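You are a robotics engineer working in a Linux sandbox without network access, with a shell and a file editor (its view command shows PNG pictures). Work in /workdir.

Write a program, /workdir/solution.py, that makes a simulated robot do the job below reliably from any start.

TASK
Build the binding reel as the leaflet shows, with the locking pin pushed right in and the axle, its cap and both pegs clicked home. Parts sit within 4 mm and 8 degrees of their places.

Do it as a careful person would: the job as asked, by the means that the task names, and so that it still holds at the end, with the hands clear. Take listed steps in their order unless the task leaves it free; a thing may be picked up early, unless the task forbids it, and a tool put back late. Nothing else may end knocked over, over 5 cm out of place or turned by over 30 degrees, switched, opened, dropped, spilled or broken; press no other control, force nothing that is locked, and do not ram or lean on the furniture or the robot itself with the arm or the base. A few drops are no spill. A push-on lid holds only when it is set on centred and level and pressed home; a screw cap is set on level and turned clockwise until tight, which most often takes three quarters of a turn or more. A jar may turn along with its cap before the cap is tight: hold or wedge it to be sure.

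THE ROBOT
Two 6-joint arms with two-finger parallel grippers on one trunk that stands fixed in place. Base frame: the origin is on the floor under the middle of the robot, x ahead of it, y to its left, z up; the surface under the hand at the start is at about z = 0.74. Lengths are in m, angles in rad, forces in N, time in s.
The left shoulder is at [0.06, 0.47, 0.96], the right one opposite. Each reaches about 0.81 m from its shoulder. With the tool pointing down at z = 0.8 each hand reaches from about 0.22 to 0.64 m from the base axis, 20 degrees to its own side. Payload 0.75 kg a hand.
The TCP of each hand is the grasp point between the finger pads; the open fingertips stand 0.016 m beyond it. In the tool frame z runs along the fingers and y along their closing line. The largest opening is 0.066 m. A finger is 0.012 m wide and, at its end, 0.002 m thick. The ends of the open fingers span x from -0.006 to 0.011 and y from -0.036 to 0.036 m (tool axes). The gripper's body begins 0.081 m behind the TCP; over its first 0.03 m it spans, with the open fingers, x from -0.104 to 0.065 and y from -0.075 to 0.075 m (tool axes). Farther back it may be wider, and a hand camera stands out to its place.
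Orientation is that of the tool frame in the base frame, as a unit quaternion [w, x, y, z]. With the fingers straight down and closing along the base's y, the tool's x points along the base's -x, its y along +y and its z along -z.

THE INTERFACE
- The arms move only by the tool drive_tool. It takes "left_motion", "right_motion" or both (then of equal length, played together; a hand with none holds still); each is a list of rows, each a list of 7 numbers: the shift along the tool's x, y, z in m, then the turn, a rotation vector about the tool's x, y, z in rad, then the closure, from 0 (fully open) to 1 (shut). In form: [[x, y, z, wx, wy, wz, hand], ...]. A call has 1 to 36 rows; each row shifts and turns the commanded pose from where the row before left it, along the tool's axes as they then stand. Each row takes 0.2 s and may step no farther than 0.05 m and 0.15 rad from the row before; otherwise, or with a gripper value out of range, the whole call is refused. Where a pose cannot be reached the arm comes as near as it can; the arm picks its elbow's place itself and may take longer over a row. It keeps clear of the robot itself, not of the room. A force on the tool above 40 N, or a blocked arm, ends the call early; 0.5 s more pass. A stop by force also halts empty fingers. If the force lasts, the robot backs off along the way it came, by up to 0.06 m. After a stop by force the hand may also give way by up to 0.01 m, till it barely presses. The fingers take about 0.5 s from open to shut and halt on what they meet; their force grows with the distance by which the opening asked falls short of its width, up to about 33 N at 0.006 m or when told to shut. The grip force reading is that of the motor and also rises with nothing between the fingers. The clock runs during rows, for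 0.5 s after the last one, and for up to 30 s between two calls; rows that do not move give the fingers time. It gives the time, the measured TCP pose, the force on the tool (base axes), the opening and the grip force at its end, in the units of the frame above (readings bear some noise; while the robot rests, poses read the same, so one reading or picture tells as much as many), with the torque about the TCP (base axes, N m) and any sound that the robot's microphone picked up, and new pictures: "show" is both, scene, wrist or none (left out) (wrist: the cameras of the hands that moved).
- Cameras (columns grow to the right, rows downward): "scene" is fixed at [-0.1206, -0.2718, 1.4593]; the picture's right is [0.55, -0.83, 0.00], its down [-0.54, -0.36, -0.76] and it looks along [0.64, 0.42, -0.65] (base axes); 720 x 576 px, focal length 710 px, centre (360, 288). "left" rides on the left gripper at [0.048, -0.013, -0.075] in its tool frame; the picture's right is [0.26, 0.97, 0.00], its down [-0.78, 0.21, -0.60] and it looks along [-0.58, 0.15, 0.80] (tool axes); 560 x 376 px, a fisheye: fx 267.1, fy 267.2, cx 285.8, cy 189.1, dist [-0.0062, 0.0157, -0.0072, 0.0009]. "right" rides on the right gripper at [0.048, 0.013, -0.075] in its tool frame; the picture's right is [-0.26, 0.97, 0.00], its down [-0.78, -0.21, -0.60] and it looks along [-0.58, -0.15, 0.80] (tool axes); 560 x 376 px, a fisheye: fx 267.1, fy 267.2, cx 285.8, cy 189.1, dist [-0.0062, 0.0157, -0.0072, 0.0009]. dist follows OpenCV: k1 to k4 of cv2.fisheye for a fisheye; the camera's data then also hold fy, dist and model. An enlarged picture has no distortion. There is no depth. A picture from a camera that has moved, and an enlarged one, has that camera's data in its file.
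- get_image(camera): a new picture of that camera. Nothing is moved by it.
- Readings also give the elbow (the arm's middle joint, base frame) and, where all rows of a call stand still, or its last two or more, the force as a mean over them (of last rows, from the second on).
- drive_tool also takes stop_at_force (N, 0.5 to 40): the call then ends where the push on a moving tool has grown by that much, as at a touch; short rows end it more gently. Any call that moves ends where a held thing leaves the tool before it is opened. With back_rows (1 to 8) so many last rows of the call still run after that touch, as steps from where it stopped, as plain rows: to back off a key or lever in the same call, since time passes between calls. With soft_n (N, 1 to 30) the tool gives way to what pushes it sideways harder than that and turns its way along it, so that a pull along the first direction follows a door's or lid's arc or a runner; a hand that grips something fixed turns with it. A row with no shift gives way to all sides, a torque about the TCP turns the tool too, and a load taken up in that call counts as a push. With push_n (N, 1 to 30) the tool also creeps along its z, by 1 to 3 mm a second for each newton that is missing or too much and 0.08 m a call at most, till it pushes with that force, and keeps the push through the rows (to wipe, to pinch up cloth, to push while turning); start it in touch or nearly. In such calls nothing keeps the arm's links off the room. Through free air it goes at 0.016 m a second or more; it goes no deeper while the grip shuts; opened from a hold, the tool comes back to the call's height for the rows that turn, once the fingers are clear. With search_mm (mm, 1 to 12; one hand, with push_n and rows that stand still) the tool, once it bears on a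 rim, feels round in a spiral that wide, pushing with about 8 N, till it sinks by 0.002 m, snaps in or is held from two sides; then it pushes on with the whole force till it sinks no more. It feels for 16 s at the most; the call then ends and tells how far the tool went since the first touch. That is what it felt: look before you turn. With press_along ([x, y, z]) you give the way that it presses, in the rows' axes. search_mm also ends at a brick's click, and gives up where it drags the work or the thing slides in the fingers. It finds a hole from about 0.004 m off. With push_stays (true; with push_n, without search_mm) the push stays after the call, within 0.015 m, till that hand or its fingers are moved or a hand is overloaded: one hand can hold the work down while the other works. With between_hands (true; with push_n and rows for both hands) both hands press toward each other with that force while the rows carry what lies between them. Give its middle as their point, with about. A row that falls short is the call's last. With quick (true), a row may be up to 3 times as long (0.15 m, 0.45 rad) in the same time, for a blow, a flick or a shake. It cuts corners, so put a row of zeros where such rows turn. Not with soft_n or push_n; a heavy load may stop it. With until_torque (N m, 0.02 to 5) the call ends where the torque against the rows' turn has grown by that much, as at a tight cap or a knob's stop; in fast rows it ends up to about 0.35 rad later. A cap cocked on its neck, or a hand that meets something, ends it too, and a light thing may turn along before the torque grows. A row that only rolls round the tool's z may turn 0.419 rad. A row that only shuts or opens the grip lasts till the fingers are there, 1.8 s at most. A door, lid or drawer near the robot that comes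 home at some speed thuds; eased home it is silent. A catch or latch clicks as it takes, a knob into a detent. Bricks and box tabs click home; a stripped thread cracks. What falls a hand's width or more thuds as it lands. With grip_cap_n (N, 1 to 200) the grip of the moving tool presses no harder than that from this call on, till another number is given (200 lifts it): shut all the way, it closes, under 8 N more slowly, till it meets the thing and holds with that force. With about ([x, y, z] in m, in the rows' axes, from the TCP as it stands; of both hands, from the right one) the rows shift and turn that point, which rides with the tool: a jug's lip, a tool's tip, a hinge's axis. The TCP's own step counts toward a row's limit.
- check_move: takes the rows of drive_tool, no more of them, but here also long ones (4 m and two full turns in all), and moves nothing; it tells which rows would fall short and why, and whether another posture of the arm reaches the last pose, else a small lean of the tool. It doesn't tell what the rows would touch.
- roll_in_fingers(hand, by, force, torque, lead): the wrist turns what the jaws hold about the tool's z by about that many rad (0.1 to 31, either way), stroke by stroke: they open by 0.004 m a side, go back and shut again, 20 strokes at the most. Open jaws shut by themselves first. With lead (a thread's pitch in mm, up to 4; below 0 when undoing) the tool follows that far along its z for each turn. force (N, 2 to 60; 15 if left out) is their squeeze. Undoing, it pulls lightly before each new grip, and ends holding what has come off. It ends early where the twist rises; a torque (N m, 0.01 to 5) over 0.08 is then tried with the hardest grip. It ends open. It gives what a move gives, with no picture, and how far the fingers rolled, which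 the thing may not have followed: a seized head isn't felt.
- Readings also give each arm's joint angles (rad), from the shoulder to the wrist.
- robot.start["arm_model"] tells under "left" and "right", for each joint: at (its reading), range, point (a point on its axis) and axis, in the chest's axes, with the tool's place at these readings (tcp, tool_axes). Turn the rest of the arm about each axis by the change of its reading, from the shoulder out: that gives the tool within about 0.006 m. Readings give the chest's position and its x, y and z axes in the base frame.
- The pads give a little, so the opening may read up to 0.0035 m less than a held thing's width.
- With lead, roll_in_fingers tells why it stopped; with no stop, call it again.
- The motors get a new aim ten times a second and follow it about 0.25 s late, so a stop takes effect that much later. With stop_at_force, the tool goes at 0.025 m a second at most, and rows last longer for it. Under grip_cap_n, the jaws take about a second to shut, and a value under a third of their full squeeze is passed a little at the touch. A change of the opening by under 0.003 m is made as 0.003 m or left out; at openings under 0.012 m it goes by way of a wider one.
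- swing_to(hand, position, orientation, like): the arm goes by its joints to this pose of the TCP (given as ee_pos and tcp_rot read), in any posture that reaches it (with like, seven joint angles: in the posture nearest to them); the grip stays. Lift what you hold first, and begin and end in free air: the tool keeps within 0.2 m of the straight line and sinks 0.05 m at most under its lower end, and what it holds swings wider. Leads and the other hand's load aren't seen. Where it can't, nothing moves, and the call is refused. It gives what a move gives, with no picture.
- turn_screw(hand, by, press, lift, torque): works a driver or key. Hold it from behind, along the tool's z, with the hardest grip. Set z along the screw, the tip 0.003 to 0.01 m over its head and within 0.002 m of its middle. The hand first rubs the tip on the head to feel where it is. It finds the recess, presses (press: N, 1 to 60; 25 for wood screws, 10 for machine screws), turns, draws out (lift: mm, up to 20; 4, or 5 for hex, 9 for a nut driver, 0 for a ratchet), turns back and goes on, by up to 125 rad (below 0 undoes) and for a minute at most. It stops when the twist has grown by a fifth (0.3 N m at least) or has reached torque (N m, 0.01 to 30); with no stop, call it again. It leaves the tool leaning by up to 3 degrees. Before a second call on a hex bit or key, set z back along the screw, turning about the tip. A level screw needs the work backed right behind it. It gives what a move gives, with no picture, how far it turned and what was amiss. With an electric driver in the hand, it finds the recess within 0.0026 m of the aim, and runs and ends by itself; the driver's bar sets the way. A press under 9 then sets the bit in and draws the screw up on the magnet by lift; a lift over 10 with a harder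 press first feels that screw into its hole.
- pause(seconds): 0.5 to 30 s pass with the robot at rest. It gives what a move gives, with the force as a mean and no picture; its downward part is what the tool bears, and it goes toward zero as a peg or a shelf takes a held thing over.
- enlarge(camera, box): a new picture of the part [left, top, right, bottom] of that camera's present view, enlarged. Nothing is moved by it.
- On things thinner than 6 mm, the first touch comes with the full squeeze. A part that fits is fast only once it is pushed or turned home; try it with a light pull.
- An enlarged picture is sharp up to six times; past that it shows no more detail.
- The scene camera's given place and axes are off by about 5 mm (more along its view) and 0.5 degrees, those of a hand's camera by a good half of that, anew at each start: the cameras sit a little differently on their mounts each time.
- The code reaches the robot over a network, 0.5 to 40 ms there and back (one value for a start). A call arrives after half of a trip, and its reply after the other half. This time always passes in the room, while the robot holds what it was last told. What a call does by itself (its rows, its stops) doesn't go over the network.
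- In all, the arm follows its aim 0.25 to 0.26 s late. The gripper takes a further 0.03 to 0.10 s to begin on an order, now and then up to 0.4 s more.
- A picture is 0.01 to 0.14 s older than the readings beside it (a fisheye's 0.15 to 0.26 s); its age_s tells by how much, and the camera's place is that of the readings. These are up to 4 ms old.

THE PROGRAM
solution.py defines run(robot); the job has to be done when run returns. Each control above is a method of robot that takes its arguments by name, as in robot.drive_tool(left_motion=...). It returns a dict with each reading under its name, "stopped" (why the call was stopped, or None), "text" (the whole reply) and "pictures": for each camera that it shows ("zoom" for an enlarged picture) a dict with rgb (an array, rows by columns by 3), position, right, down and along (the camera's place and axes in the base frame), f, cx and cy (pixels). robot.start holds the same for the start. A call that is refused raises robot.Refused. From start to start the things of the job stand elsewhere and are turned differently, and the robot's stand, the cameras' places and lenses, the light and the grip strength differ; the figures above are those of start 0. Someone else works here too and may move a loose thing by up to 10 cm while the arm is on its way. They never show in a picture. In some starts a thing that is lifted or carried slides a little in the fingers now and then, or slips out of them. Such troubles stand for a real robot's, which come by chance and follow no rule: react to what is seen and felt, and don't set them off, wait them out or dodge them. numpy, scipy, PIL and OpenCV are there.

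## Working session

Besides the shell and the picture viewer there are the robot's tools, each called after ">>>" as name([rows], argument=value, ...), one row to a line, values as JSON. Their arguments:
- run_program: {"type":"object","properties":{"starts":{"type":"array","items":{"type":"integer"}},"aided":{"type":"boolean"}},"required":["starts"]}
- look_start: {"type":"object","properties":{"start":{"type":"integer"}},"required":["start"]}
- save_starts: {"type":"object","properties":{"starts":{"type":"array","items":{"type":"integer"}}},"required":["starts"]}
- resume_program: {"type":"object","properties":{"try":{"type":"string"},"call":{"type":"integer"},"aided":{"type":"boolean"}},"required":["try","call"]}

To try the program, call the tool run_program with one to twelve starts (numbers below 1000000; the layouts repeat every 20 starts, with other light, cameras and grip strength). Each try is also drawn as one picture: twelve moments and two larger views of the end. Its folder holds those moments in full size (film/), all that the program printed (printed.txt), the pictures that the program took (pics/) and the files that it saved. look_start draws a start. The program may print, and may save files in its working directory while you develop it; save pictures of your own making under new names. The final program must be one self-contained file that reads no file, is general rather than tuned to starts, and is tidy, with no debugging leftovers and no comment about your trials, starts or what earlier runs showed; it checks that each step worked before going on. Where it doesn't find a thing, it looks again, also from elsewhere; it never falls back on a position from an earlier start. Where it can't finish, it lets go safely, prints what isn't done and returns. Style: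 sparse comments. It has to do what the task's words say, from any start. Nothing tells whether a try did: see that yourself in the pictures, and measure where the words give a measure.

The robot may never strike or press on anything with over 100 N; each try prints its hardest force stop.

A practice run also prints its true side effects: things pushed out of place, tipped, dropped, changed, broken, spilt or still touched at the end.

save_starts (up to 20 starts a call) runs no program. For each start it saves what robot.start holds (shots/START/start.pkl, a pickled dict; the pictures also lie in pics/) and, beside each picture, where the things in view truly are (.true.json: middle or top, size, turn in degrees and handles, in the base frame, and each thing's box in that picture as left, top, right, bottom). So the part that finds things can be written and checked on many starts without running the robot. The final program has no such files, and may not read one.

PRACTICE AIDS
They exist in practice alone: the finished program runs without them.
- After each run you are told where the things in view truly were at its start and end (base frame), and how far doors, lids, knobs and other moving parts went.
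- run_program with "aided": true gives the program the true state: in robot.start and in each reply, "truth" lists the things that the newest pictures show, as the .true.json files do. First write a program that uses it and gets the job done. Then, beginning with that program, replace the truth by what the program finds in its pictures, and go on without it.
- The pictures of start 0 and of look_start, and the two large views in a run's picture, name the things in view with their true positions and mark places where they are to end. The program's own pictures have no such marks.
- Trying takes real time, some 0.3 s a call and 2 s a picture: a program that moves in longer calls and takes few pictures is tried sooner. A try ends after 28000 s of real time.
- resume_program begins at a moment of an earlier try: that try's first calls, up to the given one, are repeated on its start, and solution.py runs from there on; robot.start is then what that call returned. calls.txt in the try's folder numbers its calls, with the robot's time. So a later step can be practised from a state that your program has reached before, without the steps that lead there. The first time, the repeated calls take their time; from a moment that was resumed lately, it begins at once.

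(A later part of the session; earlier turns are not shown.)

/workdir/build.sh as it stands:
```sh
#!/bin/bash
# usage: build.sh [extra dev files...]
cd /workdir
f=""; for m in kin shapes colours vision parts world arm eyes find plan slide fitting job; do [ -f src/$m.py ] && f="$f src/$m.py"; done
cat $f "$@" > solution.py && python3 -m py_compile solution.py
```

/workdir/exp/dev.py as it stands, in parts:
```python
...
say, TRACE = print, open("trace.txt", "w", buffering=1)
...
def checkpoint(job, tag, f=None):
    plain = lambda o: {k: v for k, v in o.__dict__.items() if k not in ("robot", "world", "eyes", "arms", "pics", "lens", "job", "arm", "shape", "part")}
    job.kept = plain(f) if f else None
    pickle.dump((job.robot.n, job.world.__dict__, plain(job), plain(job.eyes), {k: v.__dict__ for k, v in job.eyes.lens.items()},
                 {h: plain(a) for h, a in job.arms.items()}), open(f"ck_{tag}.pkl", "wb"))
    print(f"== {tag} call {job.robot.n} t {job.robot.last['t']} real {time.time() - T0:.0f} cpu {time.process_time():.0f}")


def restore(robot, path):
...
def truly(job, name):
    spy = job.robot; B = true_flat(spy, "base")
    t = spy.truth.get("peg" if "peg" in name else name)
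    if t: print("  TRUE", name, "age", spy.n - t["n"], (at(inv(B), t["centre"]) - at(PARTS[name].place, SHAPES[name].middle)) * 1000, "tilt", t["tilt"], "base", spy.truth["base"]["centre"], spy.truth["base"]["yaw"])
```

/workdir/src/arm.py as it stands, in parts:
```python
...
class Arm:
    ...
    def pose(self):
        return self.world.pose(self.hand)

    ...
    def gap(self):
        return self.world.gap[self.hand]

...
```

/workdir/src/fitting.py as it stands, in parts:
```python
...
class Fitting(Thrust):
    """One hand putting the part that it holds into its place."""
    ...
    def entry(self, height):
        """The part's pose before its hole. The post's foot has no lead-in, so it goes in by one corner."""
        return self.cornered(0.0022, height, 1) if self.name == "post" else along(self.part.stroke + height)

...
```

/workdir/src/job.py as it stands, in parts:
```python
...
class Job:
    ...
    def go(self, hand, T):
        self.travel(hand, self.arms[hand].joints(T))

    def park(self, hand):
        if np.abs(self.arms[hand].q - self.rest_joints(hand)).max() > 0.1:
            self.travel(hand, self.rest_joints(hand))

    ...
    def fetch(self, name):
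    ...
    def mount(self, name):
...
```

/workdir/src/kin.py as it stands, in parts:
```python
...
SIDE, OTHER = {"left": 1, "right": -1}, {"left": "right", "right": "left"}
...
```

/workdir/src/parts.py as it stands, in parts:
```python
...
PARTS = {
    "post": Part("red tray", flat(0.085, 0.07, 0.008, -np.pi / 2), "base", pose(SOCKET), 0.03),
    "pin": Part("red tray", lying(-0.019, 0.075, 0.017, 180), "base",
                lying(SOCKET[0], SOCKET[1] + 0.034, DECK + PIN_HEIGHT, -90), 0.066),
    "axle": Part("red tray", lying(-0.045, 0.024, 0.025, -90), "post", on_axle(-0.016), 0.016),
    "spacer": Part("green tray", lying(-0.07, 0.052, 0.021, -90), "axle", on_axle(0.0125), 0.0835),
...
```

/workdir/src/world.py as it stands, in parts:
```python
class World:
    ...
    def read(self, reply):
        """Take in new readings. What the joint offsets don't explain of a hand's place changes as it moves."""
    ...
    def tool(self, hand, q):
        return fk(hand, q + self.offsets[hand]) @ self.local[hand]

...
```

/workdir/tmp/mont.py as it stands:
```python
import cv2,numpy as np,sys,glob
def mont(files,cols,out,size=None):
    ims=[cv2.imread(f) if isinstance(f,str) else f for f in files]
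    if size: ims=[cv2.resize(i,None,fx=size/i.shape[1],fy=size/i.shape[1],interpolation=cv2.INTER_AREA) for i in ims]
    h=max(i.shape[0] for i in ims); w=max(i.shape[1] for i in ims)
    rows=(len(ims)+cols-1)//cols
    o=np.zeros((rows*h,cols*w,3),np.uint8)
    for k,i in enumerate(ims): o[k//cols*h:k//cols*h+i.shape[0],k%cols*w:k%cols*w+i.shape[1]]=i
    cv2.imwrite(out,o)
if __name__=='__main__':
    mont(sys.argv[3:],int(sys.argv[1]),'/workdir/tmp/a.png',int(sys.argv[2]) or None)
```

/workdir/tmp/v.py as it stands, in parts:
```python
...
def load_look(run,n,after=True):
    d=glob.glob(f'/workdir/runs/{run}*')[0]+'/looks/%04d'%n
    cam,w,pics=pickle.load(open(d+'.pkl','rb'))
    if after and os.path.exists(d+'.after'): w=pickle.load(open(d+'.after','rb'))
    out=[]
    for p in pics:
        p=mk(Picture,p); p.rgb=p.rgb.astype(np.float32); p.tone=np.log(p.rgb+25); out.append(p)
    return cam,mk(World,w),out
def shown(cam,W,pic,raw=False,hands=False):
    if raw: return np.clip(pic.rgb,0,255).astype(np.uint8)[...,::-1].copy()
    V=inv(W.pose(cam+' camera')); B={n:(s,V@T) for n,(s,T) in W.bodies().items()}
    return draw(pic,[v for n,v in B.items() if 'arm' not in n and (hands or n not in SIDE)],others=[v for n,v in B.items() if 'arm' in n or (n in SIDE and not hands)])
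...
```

```bash
cd /workdir; cut -c1-230 runs/033_start29/trace.txt
```

```text
fetch crank disc right 0.54 [ 0.34 -0.01 -0.94]
 #520 r: green tray 0.62/298 3.0mm 0.7d; green tray 0.61/300 2.8mm 0.8d; crank disc 0.72/548 1.6mm 0.1d
  trim 0.7076834099351155
  gap 0.0076 off [ 0.57 -0.13  0.88 -0.15 -0.15  0.08]
 #529 r: crank disc 0.74/591 1.0mm 1.0d
  in hand [-1.12  1.   -0.47  0.17  0.51  0.66]
place crank disc 0.39 [-0.    0.77 -0.63]
 #533 r: post -; axle 0.63/47 1.2mm 0.1d; axle 0.64/47 1.0mm 0.4d; crank disc 0.71/563 1.1mm 0.3d
 #537 s: post -; axle -; crank disc 0.86/367 1.0mm 0.2d
 #540 r: post 0.60/29 0.6mm 0.2d; post 0.59/29 0.8mm 0.6d; axle 0.72/46 0.2mm 0.3d; crank disc 0.63/528 0.6mm 0.3d; crank disc 0.63/527 0.6mm 0.4d
 #544 l: post -; axle 0.69/36 1.7mm 0.2d; crank disc 0.73/577 1.1mm 0.7d
 #547 s: post -; axle -; crank disc -
 #550 r: post 0.54/29 0.4mm 0.2d; post 0.54/29 0.6mm 0.4d; post 0.57/29 1.1mm 0.8d; axle 0.71/44 0.4mm 0.0d; crank disc 0.69/561 1.0mm 0.8d
  miss [-0.09 -0.21  0.68] [-0.16  0.32  0.41] ['left', 'right']
  press 25.5 0.5 off [-1.11 -0.06 24.14] F [-2.95  1.24  2.21] 
  press 19.5 1.5 off [-1.91 -0.29 15.45] F [-4.88  1.49  3.3 ] 
 #555 r: post 0.50/43 0.4mm 0.2d; post 0.49/44 0.8mm 0.9d; post 0.49/44 1.3mm 1.3d; axle 0.46/11 0.1mm 0.0d; crank disc 0.66/446 0.3mm 0.2d
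  engaged [-1.87 -0.42 15.7 ]
  press 10.7 1.5 off [-1.33  0.16  5.14] F [-3.56  0.16  3.18] 
  press 0.1 1.5 off [-1.46  0.06 -4.48] F [-4.36  1.48  4.5 ] 
  press -7.5 3 off [ -2.96  -0.32 -16.35] F [-3.86  2.56  5.03] 
 #564 r: post 0.30/60 1.4mm 0.5d; post 0.30/60 1.5mm 0.6d; post 0.30/60 1.5mm 0.6d; axle 0.17/15 2.2mm 0.7d; axle 0.30/23 4.0mm 6.6d; axle 0.23/17 1.1mm 9.6d; crank disc 0.61/421 13.7mm 0.2d; crank disc 0.62/422 13.7mm 0.2d
 #567 s: post -; axle -; crank disc -
  proud -6.693552506608761 [ 0.17 -0.   -6.69  0.05  0.36 -0.  ] ['right'] False
  TRUE crank disc age 0 [-11.5  -0.   -2. ] tilt 91 base [0.393, 0.188, 0.766] 180.0
== cra call 567 t 700.2 real 529 cpu 9
fetch cap right 0.23 [ 0.01  0.34 -0.94]
 #573 r: green tray 0.61/110 2.2mm 0.5d; green tray 0.55/104 3.0mm 0.6d; cap 0.59/388 1.8mm 0.5d; cap 0.59/388 1.8mm 0.5d
  trim 0.6317318317712938
  gap 0.0266 off [ 1.22  0.41  0.24  0.16  0.16 -0.41]
 #580 r: cap 0.61/381 3.1mm 1.6d; cap 0.61/382 3.1mm 1.6d
  in hand [ 3.08  0.14  0.19 -0.18 -1.61 -0.1 ]
place cap 0.18 [ 0.37  0.6  -0.71]
 #585 r: post -; axle 0.72/101 5.1mm 0.2d; cap 0.66/309 0.4mm 0.7d
 #589 s: post -; axle 0.86/44 2.2mm 0.4d; cap 0.65/153 1.3mm 0.6d; cap 0.64/152 1.4mm 0.6d
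 #592 r: post -; axle 0.71/87 1.2mm 0.6d; cap 0.63/304 0.7mm 0.4d; cap 0.62/305 0.8mm 0.6d
  miss [1.85 1.49 2.82] [ 0.46 -1.26  0.33] ['scene', 'right']
  trim 0.9867680397027824
  press 12.0 0.5 off [ 0.32  1.2  11.95] F [-3.6   3.38  2.98] 
  press 7.0 1.5 off [-1.77  0.53  0.76] F [-3.58  4.31  2.6 ] 
 #607 r: post -; axle -; cap 0.69/208 1.4mm 3.6d
  engaged [-2.69  0.55  0.06]
  press -2.9 3 off [-2.27 -0.68 -4.88] F [-4.72  4.01  5.57] 
hold down 3.0736727732407227 [ 0.1  -0.06  0.02] [-0.06 -0.52 -0.85]
  holding [-2.7, 4.1, 34.0] [ 0.83 -2.81  2.67 -0.68 -0.31 -0.08]
  press -7.3 4 off [-1.71 -3.46 -6.74] F [-7.05  3.75  7.32] 
  press -8.2 7 off [-2.04 -3.9  -8.07] F [-7.77  2.76 10.79] 
   #615 drive_tool ['heard: snap'] 
  press -9.6 9 off [-2.17 -4.07 -9.47] F [-9.79  3.02 14.06] 
 #624 r: post -; axle -; cap 0.61/219 4.4mm 1.2d; cap 0.59/222 4.6mm 1.6d
 #627 s: post 0.71/166 0.5mm 1.1d; axle -; cap -
  proud -3.1889251556248137 [-0.14  0.07 -3.19  0.53  0.52 -0.  ] ['right'] True
  TRUE cap age 0 [-1. -1. -2.] tilt 91 base [0.393, 0.188, 0.766] 180.0
== cap call 627 t 782.5 real 728 cpu 20
fetch first peg left 0.98 [ 0.42 -0.49 -0.77]
 #635 l: red tray 0.96/266 2.7mm 0.3d; first peg 0.93/311 1.0mm 0.8d
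  trim 0.7129361464014242
  gap 0.0126 off [ 0.42  0.29  0.32 -0.43  0.34 -0.64]
 #643 l: first peg 0.75/313 1.6mm 0.5d
  in hand [-0.37  0.05  1.14 -0.11  0.22  0.1 ]
place first peg 0.78 [-0.22 -0.6  -0.77]
   #644 drive_tool ['stopped in row 18 (left hand): the held thing left the tool; the commanded pose is now the measured one'] stopped in row 18 (left hand): the held thing left the tool; the commanded pose is now the measured one
```

View /workdir/runs/033_start29/film.png

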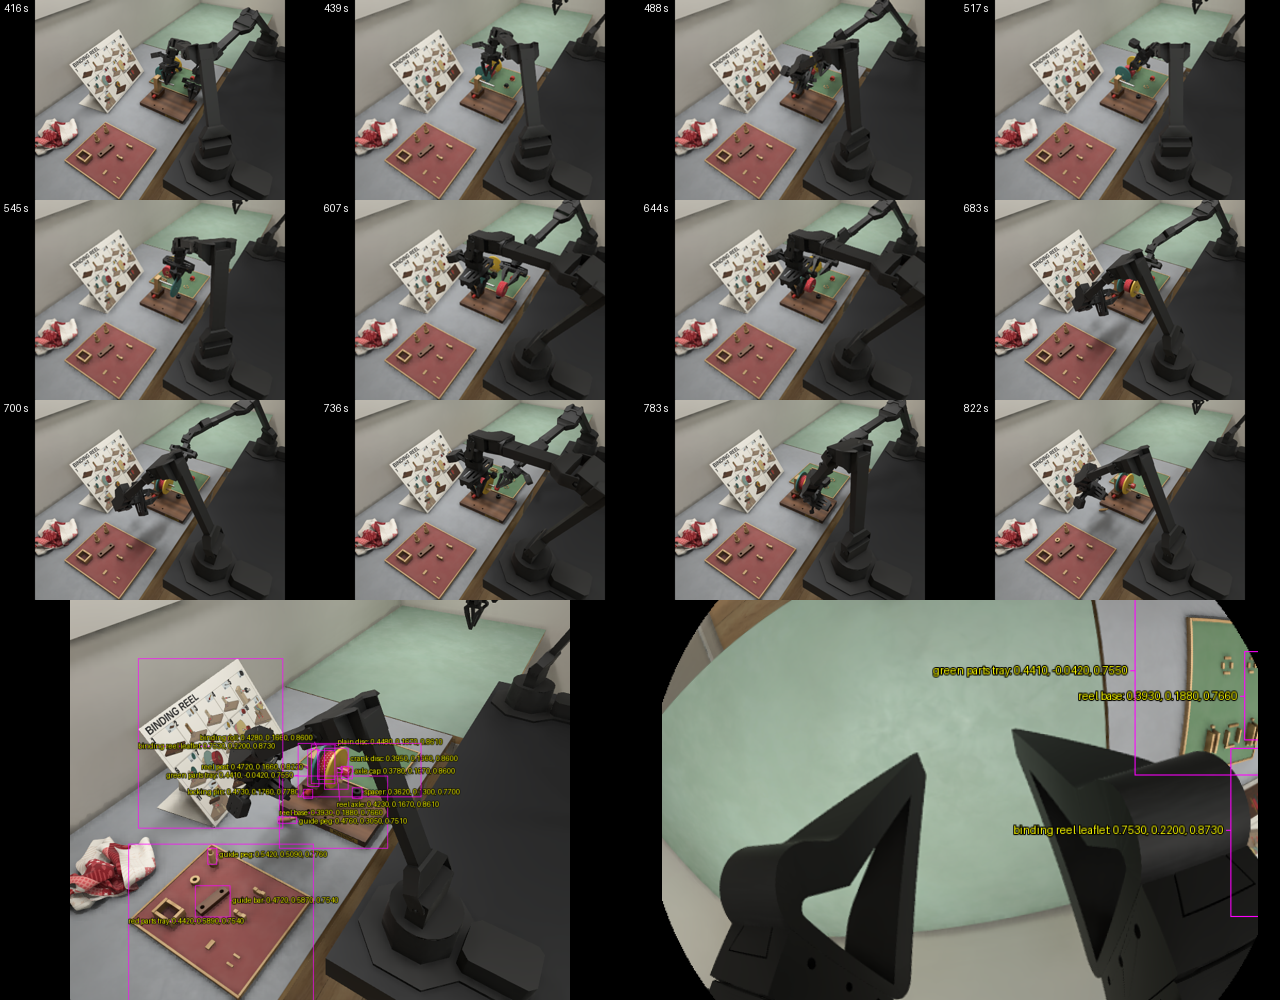

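```bash
cd /workdir; rm -f tmp/a.png; ls runs/033_start29/looks | head -40 | tr '\n' ' '; python3 tmp/v.py 033 466 533:0r 537:0r 540:0r 544:0r 547:0r 550:0r 555:0r 564:0r 567:0r; sed -n 515,566p runs/033_start29/calls.txt | awk '{printf "%s %s %s; ", $1,$2,$4}'
```

```text
0520.after 0520.pkl 0529.after 0529.pkl 0533.after 0533.pkl 0537.after 0537.pkl 0540.after 0540.pkl 0544.after 0544.pkl 0547.after 0547.pkl 0550.after 0550.pkl 0555.after 0555.pkl 0564.after 0564.pkl 0567.after 0567.pkl 0573.after 0573.pkl 0580.after 0580.pkl 0585.after 0585.pkl 0589.after 0589.pkl 0592.after 0592.pkl 0607.after 0607.pkl 0624.after 0624.pkl 0627.after 0627.pkl 0635.after 0635.pkl 515 644.3 drive_tool; 516 645.4 drive_tool; 517 650.5 drive_tool; 518 651.5 pause; 519 651.6 get_image; 520 651.6 enlarge; 521 654.3 drive_tool; 522 655.2 drive_tool; 523 656.2 drive_tool; 524 657.1 drive_tool; 525 658.5 drive_tool; 526 660.7 drive_tool; 527 661.7 pause; 528 661.7 get_image; 529 661.8 enlarge; 530 668.6 drive_tool; 531 669.6 pause; 532 669.6 get_image; 533 669.7 enlarge; 534 671.4 drive_tool; 535 672.4 pause; 536 672.5 get_image; 537 672.5 enlarge; 538 673.8 pause; 539 673.8 get_image; 540 673.9 enlarge; 541 680.7 drive_tool; 542 681.8 pause; 543 681.8 get_image; 544 681.9 enlarge; 545 683.2 pause; 546 683.2 get_image; 547 683.3 enlarge; 548 684.5 pause; 549 684.5 get_image; 550 684.5 enlarge; 551 686.2 drive_tool; 552 687.4 drive_tool; 553 688.4 pause; 554 688.4 get_image; 555 688.5 enlarge; 556 690.1 drive_tool; 557 691.3 drive_tool; 558 692.7 drive_tool; 559 693.6 drive_tool; 560 695.0 drive_tool; 561 697.0 drive_tool; 562 698.0 pause; 563 698.0 get_image; 564 698.1 enlarge; 565 700.2 pause; 566 700.2 get_image; 
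```

View /workdir/tmp/a.png

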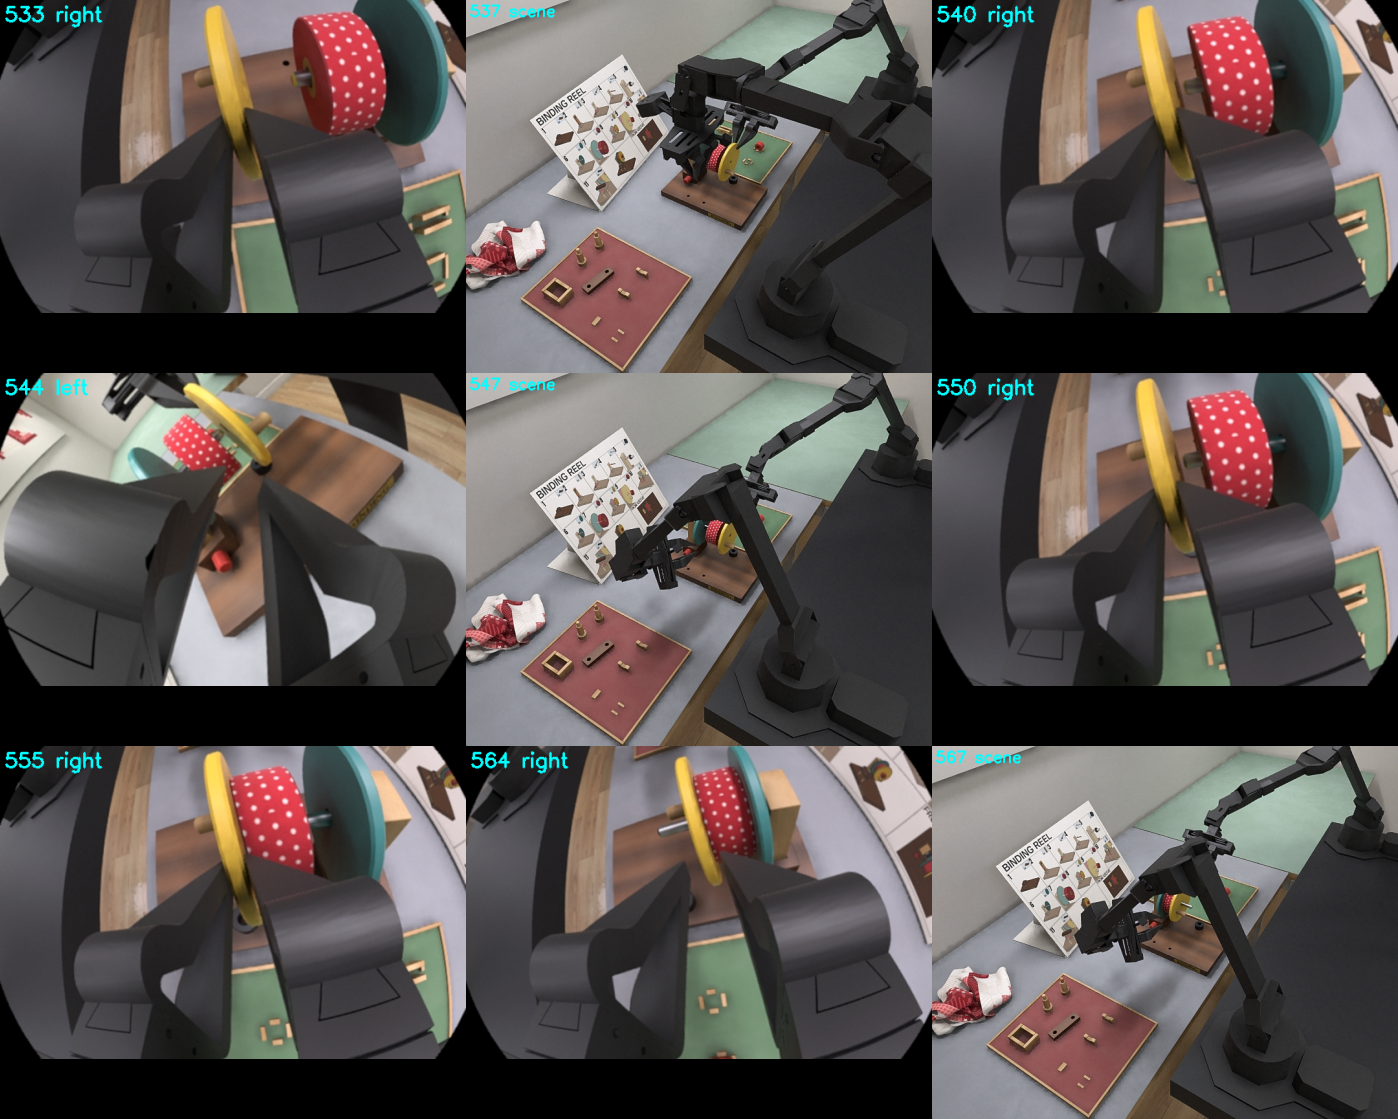

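```bash
cd /workdir
cat > exp/g6.py <<'EOF'


def run(robot):
    job = restore(robot, "033_start29/ck_cap.pkl"); w = job.world
    for name in ["second peg", "first peg", "bar"]:
        job.mount(name); truly(job, name)
        checkpoint(job, name[:3])
    for h in SIDE: job.park(h)
    job.robot.get_image(camera="scene")
    for name in PARTS: truly(job, name)
EOF
./build.sh exp/dev.py exp/g6.py; ls shots | tr '\n' ' '; ls shots/0 shots/0/pics; cat tmp/lib.py tmp/layouts.py
```

```text
0 1 10 11 12 13 14 15 16 17 18 19 2 3 4 5 6 7 8 9 shots/0:
pics
start.pkl

shots/0/pics:
000_left.json
000_left.png
000_left.true.json
000_right.json
000_right.png
000_right.true.json
000_scene.json
000_scene.png
000_scene.true.json
import os,json,glob,pickle,sys,time
for f in os.environ.get('MODS','kin shapes colours vision parts world arm eyes find plan slide fitting job').split():
    if os.path.exists(f'/workdir/src/{f}.py'): exec(compile(open(f'/workdir/src/{f}.py').read(),f,'exec'))
sys.path.insert(0,'/workdir/tmp')
from mont import mont
np.set_printoptions(suppress=True,linewidth=200,precision=2)
def loadpic(png):
    d=json.load(open(png[:-4]+'.json')); d['rgb']=cv2.imread(png)[...,::-1]; return Picture(d)
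def draw(pic,items,scale=1,others=(),im=None):
    if im is None: im=cv2.resize(np.clip(pic.rgb,0,255).astype(np.uint8)[...,::-1],None,fx=scale,fy=scale,interpolation=cv2.INTER_CUBIC)
    for k,(shape,M) in enumerate(items):
        e=visible_edges(pic,shape,M,[o for j,o in enumerate(items) if j!=k]+list(others),4.0)
        if not len(e['p']): continue
        o,s=edge_peaks(pic,e,3,1)
        for p,oo,ss in zip(e['px'],o[:,0],s[:,0]):
            q=np.round((p+0.5)*scale-0.5).astype(int)
            im[max(q[1],0):q[1]+1+(scale>1),max(q[0],0):q[0]+1+(scale>1)]=(0,255,0) if abs(oo)<1 and ss>.15 else (255,0,255)
    return im
def hitz(pic,px,z,C=None):
    C=pic.pose if C is None else C
    r=pic.rays(px)@C[:3,:3].T
    return C[:3,3]+r*((z-C[2,3])/r[...,2:])
exec(open('/workdir/tmp/lib.py').read())
def truths(s):
    out={}
    for f in glob.glob(f'/workdir/shots/{s}/pics/*.true.json'):
        d=json.load(open(f)); d=d if isinstance(d,list) else d.get('things',d)
        for t in d:
            out.setdefault(t['name'],[])
            if not any(np.allclose(t['centre'],u['centre']) for u in out[t['name']]): out[t['name']].append(t)
    return out
if __name__=='__main__':
  for s in range(20):
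    t=truths(s); b=t['reel base'][0]; B=flat(*b['centre'][:2],TABLE,np.radians(b['yaw']))
    so=at(B,SOCKET); d=np.linalg.norm((so-shoulder('left'))[:2])
    def f(n): 
        return (*t[n][0]['centre'][:2],t[n][0]['yaw']) if n in t else None
    print(s,'base',f('reel base'),'d %.3f'%d,'red',f('red parts tray'),'green',f('green parts tray'),'leaf',f('binding reel leaflet'),'bar',f('guide bar'))
```

>>> resume_program(try="033_start29", call=627, aided=true)

```text
start 29: the program ran to its end; ended at 1003 s after 166 calls; force stops 1, the hardest at 46 N; side effects: none; picture: runs/034_start29/film.png
truly, at the start (base frame, m): reel base middle [0.434, 0.262, 0.766], turned -86.0 degrees; reel post middle [0.529, 0.66, 0.808], turned -96.0 degrees; locking pin middle [0.382, 0.665, 0.757], turned -90.0 degrees; spacer middle [0.372, 0.011, 0.761], turned -164.0 degrees; plain disc middle [0.517, 0.038, 0.803], turned -167.0 degrees; binding roll middle [0.516, -0.029, 0.786], turned -164.0 degrees; crank disc middle [0.515, -0.11, 0.803], turned 89.0 degrees; guide bar middle [0.474, 0.588, 0.754], turned -99.0 degrees; reel axle middle [0.399, 0.562, 0.765], turned -91.0 degrees; axle cap middle [0.37, -0.071, 0.762], turned 92.0 degrees; guide peg middle [0.544, 0.57, 0.776], turned -90.0 degrees; guide peg middle [0.544, 0.51, 0.776], turned -90.0 degrees; green parts tray middle [0.441, -0.042, 0.755], turned -91.0 degrees; red parts tray middle [0.444, 0.59, 0.754], turned -90.0 degrees; binding reel leaflet middle [0.748, 0.219, 0.873], turned -81.0 degrees
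truly, at the end (base frame, m): reel base middle [0.393, 0.188, 0.766], turned 180.0 degrees; reel post middle [0.472, 0.166, 0.822], turned 0.0 degrees; locking pin middle [0.473, 0.176, 0.778], turned -180.0 degrees; spacer middle [0.362, 0.131, 0.77], turned 69.0 degrees; plain disc middle [0.448, 0.167, 0.861], turned 88.0 degrees; binding roll middle [0.428, 0.166, 0.86], turned 90.0 degrees; crank disc middle [0.395, 0.166, 0.86], turned 89.0 degrees; guide bar middle [0.419, 0.249, 0.798], turned -180.0 degrees; reel axle middle [0.423, 0.166, 0.861], turned 85.0 degrees; axle cap middle [0.406, 0.185, 0.776], turned 109.0 degrees; guide peg middle [0.444, 0.25, 0.778], turned 65.0 degrees; guide peg middle [0.392, 0.25, 0.778], turned 91.0 degrees; red parts tray middle [0.441, 0.59, 0.754], turned -90.0 degrees
```

```bash
cd /workdir; cut -c1-200 runs/034_start29/trace.txt
```

```text
fetch second peg left 0.98 [ 0.22  0.6  -0.77]
 #634 l: red tray 0.70/146 0.5mm 0.3d; second peg 0.90/302 2.4mm 0.4d
  trim 0.660236479625652
  gap 0.0126 off [ 0.21 -0.03 -0.12  0.3   0.48  0.26]
 #641 l: second peg 0.86/340 1.6mm 1.0d
  in hand [ 0.37 -0.01  0.85  0.07 -0.68  0.04]
place second peg 0.79 [-0.21 -0.6  -0.77]
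 #646 l: base 0.84/202 1.2mm 0.3d; second peg 0.76/494 0.2mm 0.1d
 #650 s: base 0.96/145 1.1mm 0.1d; second peg -
 #653 l: base 0.74/188 0.2mm 0.2d; second peg 0.78/453 0.2mm 0.1d
 #657 r: base 0.97/314 1.2mm 0.3d; second peg 0.75/223 0.3mm 0.2d
 #660 s: base 0.97/134 0.2mm 0.1d; second peg 0.95/18 0.6mm 0.3d
 #663 l: base 0.80/190 0.3mm 0.1d; second peg 0.77/451 0.5mm 0.2d
  miss [ 0.92 -0.71  0.82] [-0.19  0.42  0.19] ['right', 'left']
  trim 0.9624207549175521
  press 10.0 0.5 off [ 0.65 -0.29 10.22] F [ 1.1  -0.91  4.5 ] 
  press 5.2 1.5 off [ 0.4  -0.3   5.98] F [ 3.3  -2.42  7.6 ] 
  press 4.0 1.5 off [ 0.4  -0.18  5.4 ] F [ 2.69 -1.72  9.5 ] 
 #679 l: base 0.88/197 0.6mm 0.2d; second peg 0.80/446 0.4mm 0.3d
  engaged [0.03 0.01 5.4 ]
   #680 drive_tool ['heard: thud'] 
  press 0.4 1.5 off [-0.08  0.09  4.49] F [ 4.19 -3.13 13.5 ] 
  press 2.5 2.0 off [0.07 0.15 4.53] F [ 2.1  -0.61  4.  ] W
  press 2.5 2.5 off [0.13 0.15 4.41] F [ 1.8  -0.02  8.1 ] W
  press 2.4 3.0 off [0.15 0.02 4.27] F [ 1.89 -0.12  8.6 ] W
   #684 drive_tool ['heard: snap'] 
  press 1.3 3 off [-0.1   0.15  1.41] F [1.39 0.28 8.1 ] 
 #690 l: base 0.92/258 0.6mm 0.2d; second peg 0.88/361 1.3mm 0.2d
 #693 s: base 0.93/166 0.4mm 0.1d; second peg 0.89/203 0.9mm 0.4d
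  proud 1.371283597439798 [ 0.02 -0.11  1.37 -0.33  0.06 -0.  ] ['left', 'scene'] True
  TRUE second peg age 0 [0. 0. 1.] tilt 0 base [0.393, 0.188, 0.766] 180.0
== sec call 693 t 871.5 real 507 cpu 14
fetch first peg left 1.01 [ 0.07  0.42 -0.91]
 #700 l: red tray 0.74/166 1.2mm 0.4d; first peg 0.81/294 2.2mm 0.3d
  trim 0.8576280650465151
  gap 0.0126 off [ 0.54  0.08  0.1   0.05  0.34 -0.04]
 #707 l: first peg 0.77/223 1.0mm 0.8d
  in hand [ 0.26 -0.21  0.54  0.34 -0.33  0.09]
place first peg 0.76 [-0.2  -0.36 -0.91]
 #712 l: base 0.89/214 0.7mm 0.2d; first peg 0.65/329 0.4mm 0.2d; first peg 0.66/330 0.4mm 0.2d
 #716 s: base 0.95/354 0.2mm 0.2d; first peg 0.84/76 0.6mm 1.2d
 #719 l: base 0.93/225 0.6mm 0.2d; first peg 0.74/323 0.8mm 0.6d
  miss [-0.59 -0.5   2.04] [-0.11 -0.06 -0.09] ['scene', 'left']
  trim 0.31868130915562914
  press 10.0 0.5 off [-0.4  -0.54 11.41] F [2.37 0.21 6.4 ] 
  press 6.4 1.5 off [-0.58  0.81  8.95] F [ 0.86 -0.34  6.7 ] 
  press 4.0 1.5 off [0.   0.55 5.15] F [ 1.51 -0.96  6.9 ] 
 #731 l: base 0.91/195 0.2mm 0.2d; first peg 0.74/307 1.6mm 1.2d
  engaged [-0.15 -0.02  6.37]
  press 1.4 1.5 off [ 0.02 -0.18  5.06] F [ 5.18 -1.12 10.  ] 
  press 0.1 1.5 off [-0.51  0.13  1.87] F [ 5.14 -0.7   7.8 ] 
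   #734 drive_tool ['heard: snap'] 
  press 0.0 1.5 off [-0.46  0.19  1.25] F [ 0.75 -0.92  8.4 ] 
  press -1.7 3 off [-0.3  -0.1   0.33] F [ 2.92 -1.62 10.6 ] 
 #741 l: base 0.88/202 0.6mm 0.3d; first peg 0.88/355 0.3mm 0.4d
 #744 s: base 0.95/398 0.2mm 0.2d; first peg 0.87/200 0.2mm 0.3d
  proud 0.26351651915358826 [-0.07  0.09  0.26 -0.09 -0.32  0.  ] ['left', 'scene'] True
  TRUE first peg age 0 [52.  0.  1.] tilt 0 base [0.393, 0.188, 0.766] 180.0
== fir call 744 t 940.2 real 671 cpu 23
fetch bar left 0.32 [ 0.1   0.63 -0.77]
 #750 l: red tray 0.90/157 0.7mm 0.4d; bar 0.95/413 3.0mm 0.5d
  trim 1.663924064658723
  gap 0.0212 off [ 2.02 -1.86  1.5   0.29  0.29 -0.21]
 #762 l: bar 0.92/502 3.5mm 0.8d
  in hand [-0.82 -0.1   0.49 -0.21 -0.97  0.28]
place bar 0.6 [ 0.66 -0.   -0.75]
 #766 l: base 0.89/313 0.7mm 0.1d; bar 0.87/517 0.2mm 0.3d
 #770 s: base 0.96/528 0.1mm 0.1d; bar 0.98/273 0.7mm 1.3d
 #773 l: base 0.89/336 0.3mm 0.2d; bar 0.87/484 0.1mm 0.6d
  miss [0.12 0.66 1.87] [ 0.66 -0.18 -0.21] ['scene', 'left']
  press 12.0 0.5 off [ 0.21 -1.37 12.16] F [ 1.8  -0.91  1.9 ] 
  press 7.2 1.5 off [ 0.68 -0.82  6.13] F [ 0.29 -0.91  3.  ] 
 #778 l: base 0.87/324 0.2mm 0.1d; bar 0.85/476 3.6mm 5.5d
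  engaged [ 0.26 -0.53  9.61]
  press 4.6 1.5 off [ 1.88 -1.    4.2 ] F [ 1.2  0.3 -2. ] 
  press 0.0 1.5 off [0.08 0.28 0.81] F [ 2.09 -2.22  6.7 ] 
  press -2.2 3 off [-1.24  0.71 -0.2 ] F [ 2.18 -1.33 11.5 ] 
 #787 l: base 0.87/237 0.2mm 0.3d; bar 0.87/461 1.9mm 1.7d
 #790 s: base 0.95/568 0.5mm 0.2d; bar 0.97/369 0.3mm 1.2d
  proud 0.38678141650898973 [-1.16  0.8   0.39 -0.46 -0.02  0.02] ['left', 'scene'] False
  TRUE bar age 0 [-2.    1.    0.05] tilt 0 base [0.393, 0.188, 0.766] 180.0
== bar call 790 t 993.4 real 807 cpu 31
  TRUE post age 0 [ 1. -0. -0.] tilt 91 base [0.393, 0.188, 0.766] 180.0
  TRUE pin age 0 [ 0. -1.  1.] tilt 91 base [0.393, 0.188, 0.766] 180.0
  TRUE axle age 0 [ 2. -0. -1.] tilt 91 base [0.393, 0.188, 0.766] 180.0
  TRUE spacer age 0 [ 86.5  35.  -92. ] tilt 180 base [0.393, 0.188, 0.766] 180.0
  TRUE plain disc age 0 [-11.5  -1.   -1. ] tilt 91 base [0.393, 0.188, 0.766] 180.0
  TRUE roll age 0 [-11.5  -0.   -2. ] tilt 91 base [0.393, 0.188, 0.766] 180.0
  TRUE crank disc age 0 [-11.5  -0.   -2. ] tilt 91 base [0.393, 0.188, 0.766] 180.0
  TRUE cap age 0 [-29. -19. -86.] tilt 90 base [0.393, 0.188, 0.766] 180.0
  TRUE first peg age 0 [51.  0.  0.] tilt 1 base [0.393, 0.188, 0.766] 180.0
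  TRUE second peg age 0 [-1.  0.  0.] tilt 1 base [0.393, 0.188, 0.766] 180.0
  TRUE bar age 0 [-2.    1.    0.05] tilt 0 base [0.393, 0.188, 0.766] 180.0
```

```bash
cd /workdir; rm -f tmp/a.png; python3 tmp/v.py 034 466 646:0r 650:0r 657:0r 660:0r 663:0r 679:0r 690:0r 693:0r 790:0r; grep -n -i "stop\|force" runs/034_start29/calls.txt runs/034_start29/printed.txt | head; sed -n 660,692p runs/034_start29/calls.txt | awk '{printf "%s %s %s; ", $1,$2,$4}'; ls runs/034_start29/film
```

```text
660 837.5 enlarge; 661 838.9 pause; 662 838.9 get_image; 663 839.0 enlarge; 664 840.4 drive_tool; 665 841.4 drive_tool; 666 842.3 drive_tool; 667 843.3 drive_tool; 668 844.2 drive_tool; 669 845.2 drive_tool; 670 846.1 drive_tool; 671 847.1 drive_tool; 672 848.0 drive_tool; 673 849.0 drive_tool; 674 850.1 drive_tool; 675 851.1 drive_tool; 676 852.1 drive_tool; 677 853.1 pause; 678 853.1 get_image; 679 853.2 enlarge; 680 854.7 drive_tool; 681 857.6 drive_tool; 682 860.8 drive_tool; 683 863.7 drive_tool; 684 864.6 drive_tool; 685 865.6 drive_tool; 686 866.9 drive_tool; 687 868.9 drive_tool; 688 869.9 pause; 689 870.0 get_image; 690 870.0 enlarge; 691 871.5 pause; 692 871.5 get_image; 00_639s.png
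01_674s.png
02_713s.png
03_793s.png
04_825s.png
05_837s.png
06_872s.png
07_916s.png
08_940s.png
09_993s.png
10_1003s.png
11_1003s.png
```

View /workdir/tmp/a.png

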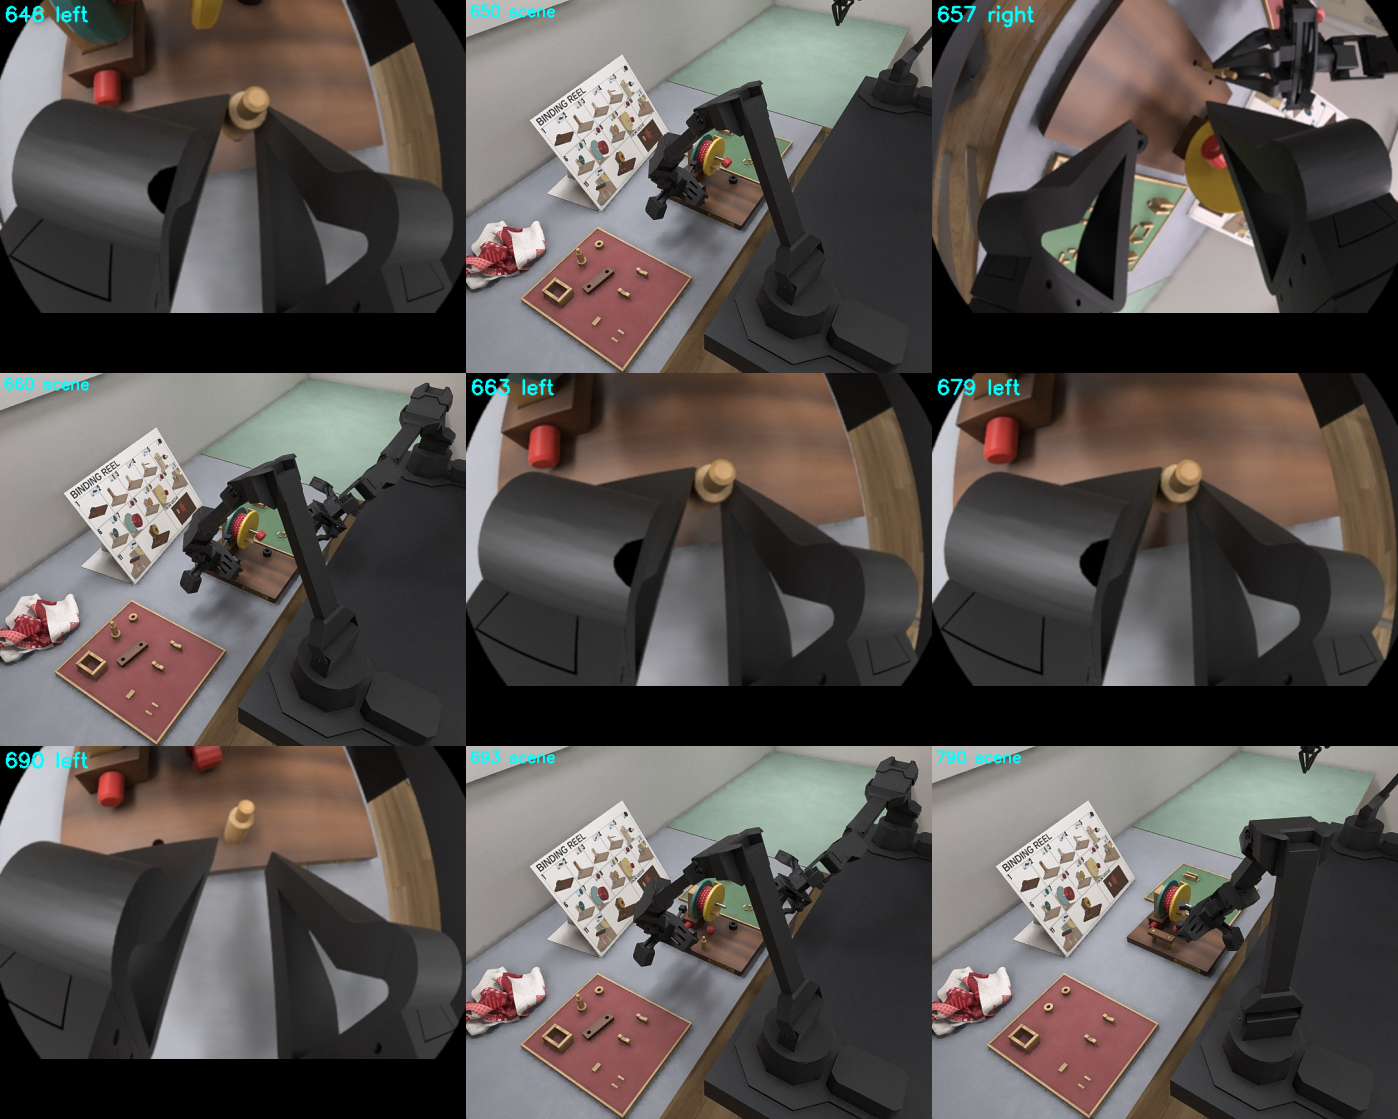

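```bash
cd /workdir; cat > exp/h1.py <<'EOF'


def run(robot):
    def cap(r): return [(t["centre"], t["tilt"]) for t in r.get("truth") or [] if t["name"] == "axle cap"]
    for i in range(14):
        r = robot.get_image(camera="scene"); say(i, cap(r), r.get("t"))
        time.sleep(0.08)
    r = robot.pause(seconds=1); say(r["text"])
    r = robot.get_image(camera="scene"); say(cap(r))
    r = robot.drive_tool(left_motion=[[0, 0, 0.001, 0, 0, 0, 1]]); say([l for l in r["text"].split("\n") if "heard" in l or "stop" in l])
    for i in range(3):
        r = robot.get_image(camera="scene"); say(i, cap(r), r.get("t"))
EOF
./build.sh exp/dev.py exp/h1.py; ls runs | tr '\n' ' '; grep -n -i "miss\|SEARCH" runs/017*/trace.txt runs/017*/printed.txt | head -20 | cut -c1-200
```

```text
002_start1 003_start3 004_start3 005_start3 006_start0 007_start0 007_start12 007_start3 007_start4 007_start5 007_start9 008_start0 009_start0 009_start29 010_start0 011_start0 012_start0 012_start29 013_start29 014_start29 015_start0 015_start29 016_start0 017_start0 017_start36 018_start29 019_start29 020_start29 021_start29 022_start29 023_start29 024_start29 025_start29 026_start29 027_start29 028_start29 029_start29 030_start29 031_start29 032_start29 033_start29 034_start29 
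```

>>> resume_program(try="034_start29", call=679, aided=true)

```text
start 29: the program ran to its end; ended at 858 s after 20 calls; force stops 0; side effects: br peg1 is still touched; picture: runs/035_start29/film.png
truly, at the start (base frame, m): reel base middle [0.434, 0.262, 0.766], turned -86.0 degrees; reel post middle [0.529, 0.66, 0.808], turned -96.0 degrees; locking pin middle [0.382, 0.665, 0.757], turned -90.0 degrees; spacer middle [0.372, 0.011, 0.761], turned -164.0 degrees; plain disc middle [0.517, 0.038, 0.803], turned -167.0 degrees; binding roll middle [0.516, -0.029, 0.786], turned -164.0 degrees; crank disc middle [0.515, -0.11, 0.803], turned 89.0 degrees; guide bar middle [0.474, 0.588, 0.754], turned -99.0 degrees; reel axle middle [0.399, 0.562, 0.765], turned -91.0 degrees; axle cap middle [0.37, -0.071, 0.762], turned 92.0 degrees; guide peg middle [0.544, 0.57, 0.776], turned -90.0 degrees; guide peg middle [0.544, 0.51, 0.776], turned -90.0 degrees; green parts tray middle [0.441, -0.042, 0.755], turned -91.0 degrees; red parts tray middle [0.444, 0.59, 0.754], turned -90.0 degrees; binding reel leaflet middle [0.748, 0.219, 0.873], turned -81.0 degrees
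truly, at the end (base frame, m): reel base middle [0.393, 0.188, 0.766], turned 180.0 degrees; reel post middle [0.472, 0.166, 0.822], turned 0.0 degrees; locking pin middle [0.473, 0.176, 0.778], turned 180.0 degrees; spacer middle [0.362, 0.131, 0.77], turned 69.0 degrees; plain disc middle [0.448, 0.167, 0.861], turned 88.0 degrees; binding roll middle [0.428, 0.166, 0.86], turned 90.0 degrees; crank disc middle [0.395, 0.166, 0.86], turned 89.0 degrees; guide bar middle [0.473, 0.588, 0.754], turned -99.0 degrees; reel axle middle [0.423, 0.166, 0.861], turned 85.0 degrees; axle cap middle [0.406, 0.185, 0.776], turned 109.0 degrees; guide peg middle [0.543, 0.57, 0.776], turned -90.0 degrees; guide peg middle [0.391, 0.25, 0.783], turned 91.0 degrees; green parts tray middle [0.441, -0.042, 0.755], turned -91.0 degrees; red parts tray middle [0.443, 0.59, 0.754], turned -90.0 degrees; binding reel leaflet middle [0.753, 0.22, 0.873], turned -82.0 degrees
0 [([0.367, 0.168, 0.856], 114)] None
1 [([0.367, 0.168, 0.856], 114)] None
2 [([0.367, 0.168, 0.856], 114)] None
3 [([0.367, 0.168, 0.856], 114)] None
4 [([0.367, 0.168, 0.856], 114)] None
5 [([0.367, 0.168, 0.856], 114)] None
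6 [([0.367, 0.168, 0.856], 115)] None
7 [([0.367, 0.168, 0.856], 115)] None
8 [([0.367, 0.168, 0.856], 115)] None
9 [([0.367, 0.168, 0.856], 115)] None
10 [([0.367, 0.168, 0.854], 123)] None
11 [([0.367, 0.171, 0.774], 162)] None
12 [([0.397, 0.182, 0.777], 90)] None
13 [([0.406, 0.185, 0.776], 90)] None
t: 856.6
left_ee_pos: [0.388, 0.2614, 0.786]
left_tcp_rot: [-0.26, -0.564, 0.764, -0.175]
left_contact_force: [-3.4, 2.4, 9.6]
left_mean force: [-3.1, 1.95, 9.81]
left_moment: [-0.09, 0.14, -0.02]
left_finger_gap: 0.0126
left_grip_force: 21.2
left_joint angles: [0.257, 0.532, 0.0, 1.979, 0.857, 0.906, 0.888]
left_elbow: [0.257, 0.4178, 1.1879]
right_ee_pos: [0.2464, 0.167, 0.8913]
right_tcp_rot: [0.209, 0.264, 0.884, 0.325]
right_contact_force: [-0.2, -2.2, 0.5]
right_mean force: [-0.34, -1.93, 0.56]
right_moment: [0.0, 0.03, -0.02]
right_finger_gap: 0.0349
right_grip_force: 0.0
right_joint angles: [1.428, 0.836, 0.0, 1.025, -0.733, 0.775, 2.41]
right_elbow: [0.0971, -0.2102, 1.1169]
chest position: [-0.0002, 0.0, 0.9601]
chest axes: [[1.0, 0.0, 0.0002], [0.0, 1.0, 0.0], [-0.0002, 0.0, 1.0]]
stops so far: 1, the hardest at 46 N
[([0.406, 0.185, 0.776], 90)]
['stops so far: 1, the hardest at 46 N']
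0 [([0.406, 0.185, 0.776], 90)] None
1 [([0.406, 0.185, 0.776], 90)] None
2 [([0.406, 0.185, 0.776], 90)] None
```

```bash
cd /workdir; ls runs/034_start29/pics | head -12; ls runs/034_start29/pics | wc -l; rm -f tmp/a.png; python3 tmp/v.py 034 466 650:1r 657:0r 657:1r 660:1r 653:0r 663:0r; python3 - <<'EOF'
import cv2
exec(open('/workdir/tmp/v.py').read().split("if __name__")[0])
ims=[]
for run,n,box in (('033',627,(330,200,470,330)),('034',650,(330,200,470,330)),('034',660,(330,200,470,330))):
    cam,W,p=load_look(run,n); im=shown(cam,W,p[0],True)[box[1]:box[3],box[0]:box[2]]; ims.append(cv2.resize(im,None,fx=3.3,fy=3.3,interpolation=cv2.INTER_CUBIC))
cv2.imwrite('/workdir/tmp/b.png',np.hstack(ims))
EOF
```

```text
688_zoom.json
688_zoom.png
695_left.json
695_left.png
696_zoom.json
696_zoom.png
702_left.json
702_left.png
703_zoom.json
703_zoom.png
707_left.json
707_left.png
112
```

View /workdir/tmp/b.png

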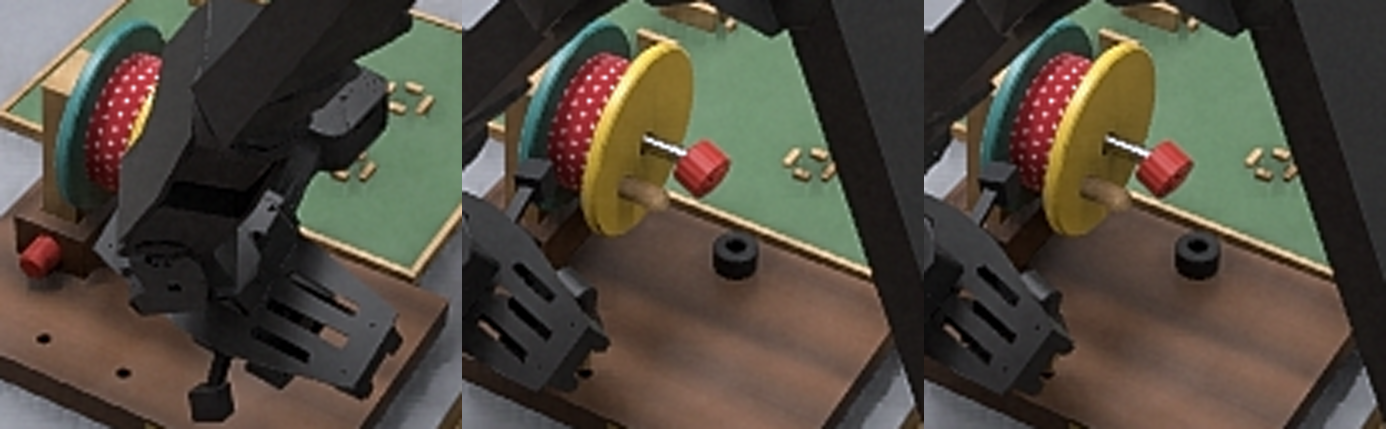

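```bash
cd /workdir; cat > exp/h1.py <<'EOF'


def run(robot):
    job = restore(robot, "033_start29/ck_cap.pkl"); w = job.world; spy = job.robot
    inner = spy.r
    class Watch:
        def __getattr__(self, name):
            def call(**kw):
                r = getattr(inner, name)(**kw)
                if name == "drive_tool":
                    s = inner.get_image(camera="scene")
                    say(spy.n, list(kw)[0], len(list(kw.values())[0]), r["t"], r["stopped"], [l for l in r["text"].split("\n") if "stops so" in l],
                        [(t["centre"], t["tilt"]) for t in s.get("truth") or [] if t["name"] == "axle cap"], r["left_contact_force"], r["right_contact_force"])
                return r
            return call
    spy.r = Watch()
    r = inner.pause(seconds=.5); say([l for l in r["text"].split("\n") if "stops so" in l], r["right_ee_pos"], r["left_ee_pos"], w.pose("right")[:3, 3])
    say([(t["centre"], t["tilt"]) for t in inner.get_image(camera="right").get("truth") or [] if t["name"] == "axle cap"])
    name = "second peg"
    f = Fitting(job, job.fetch(name), name)
    job.go(f.hand, f.tool(f.entry(0.03)))
EOF
./build.sh exp/dev.py exp/h1.py
```

```text
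(no output)
```

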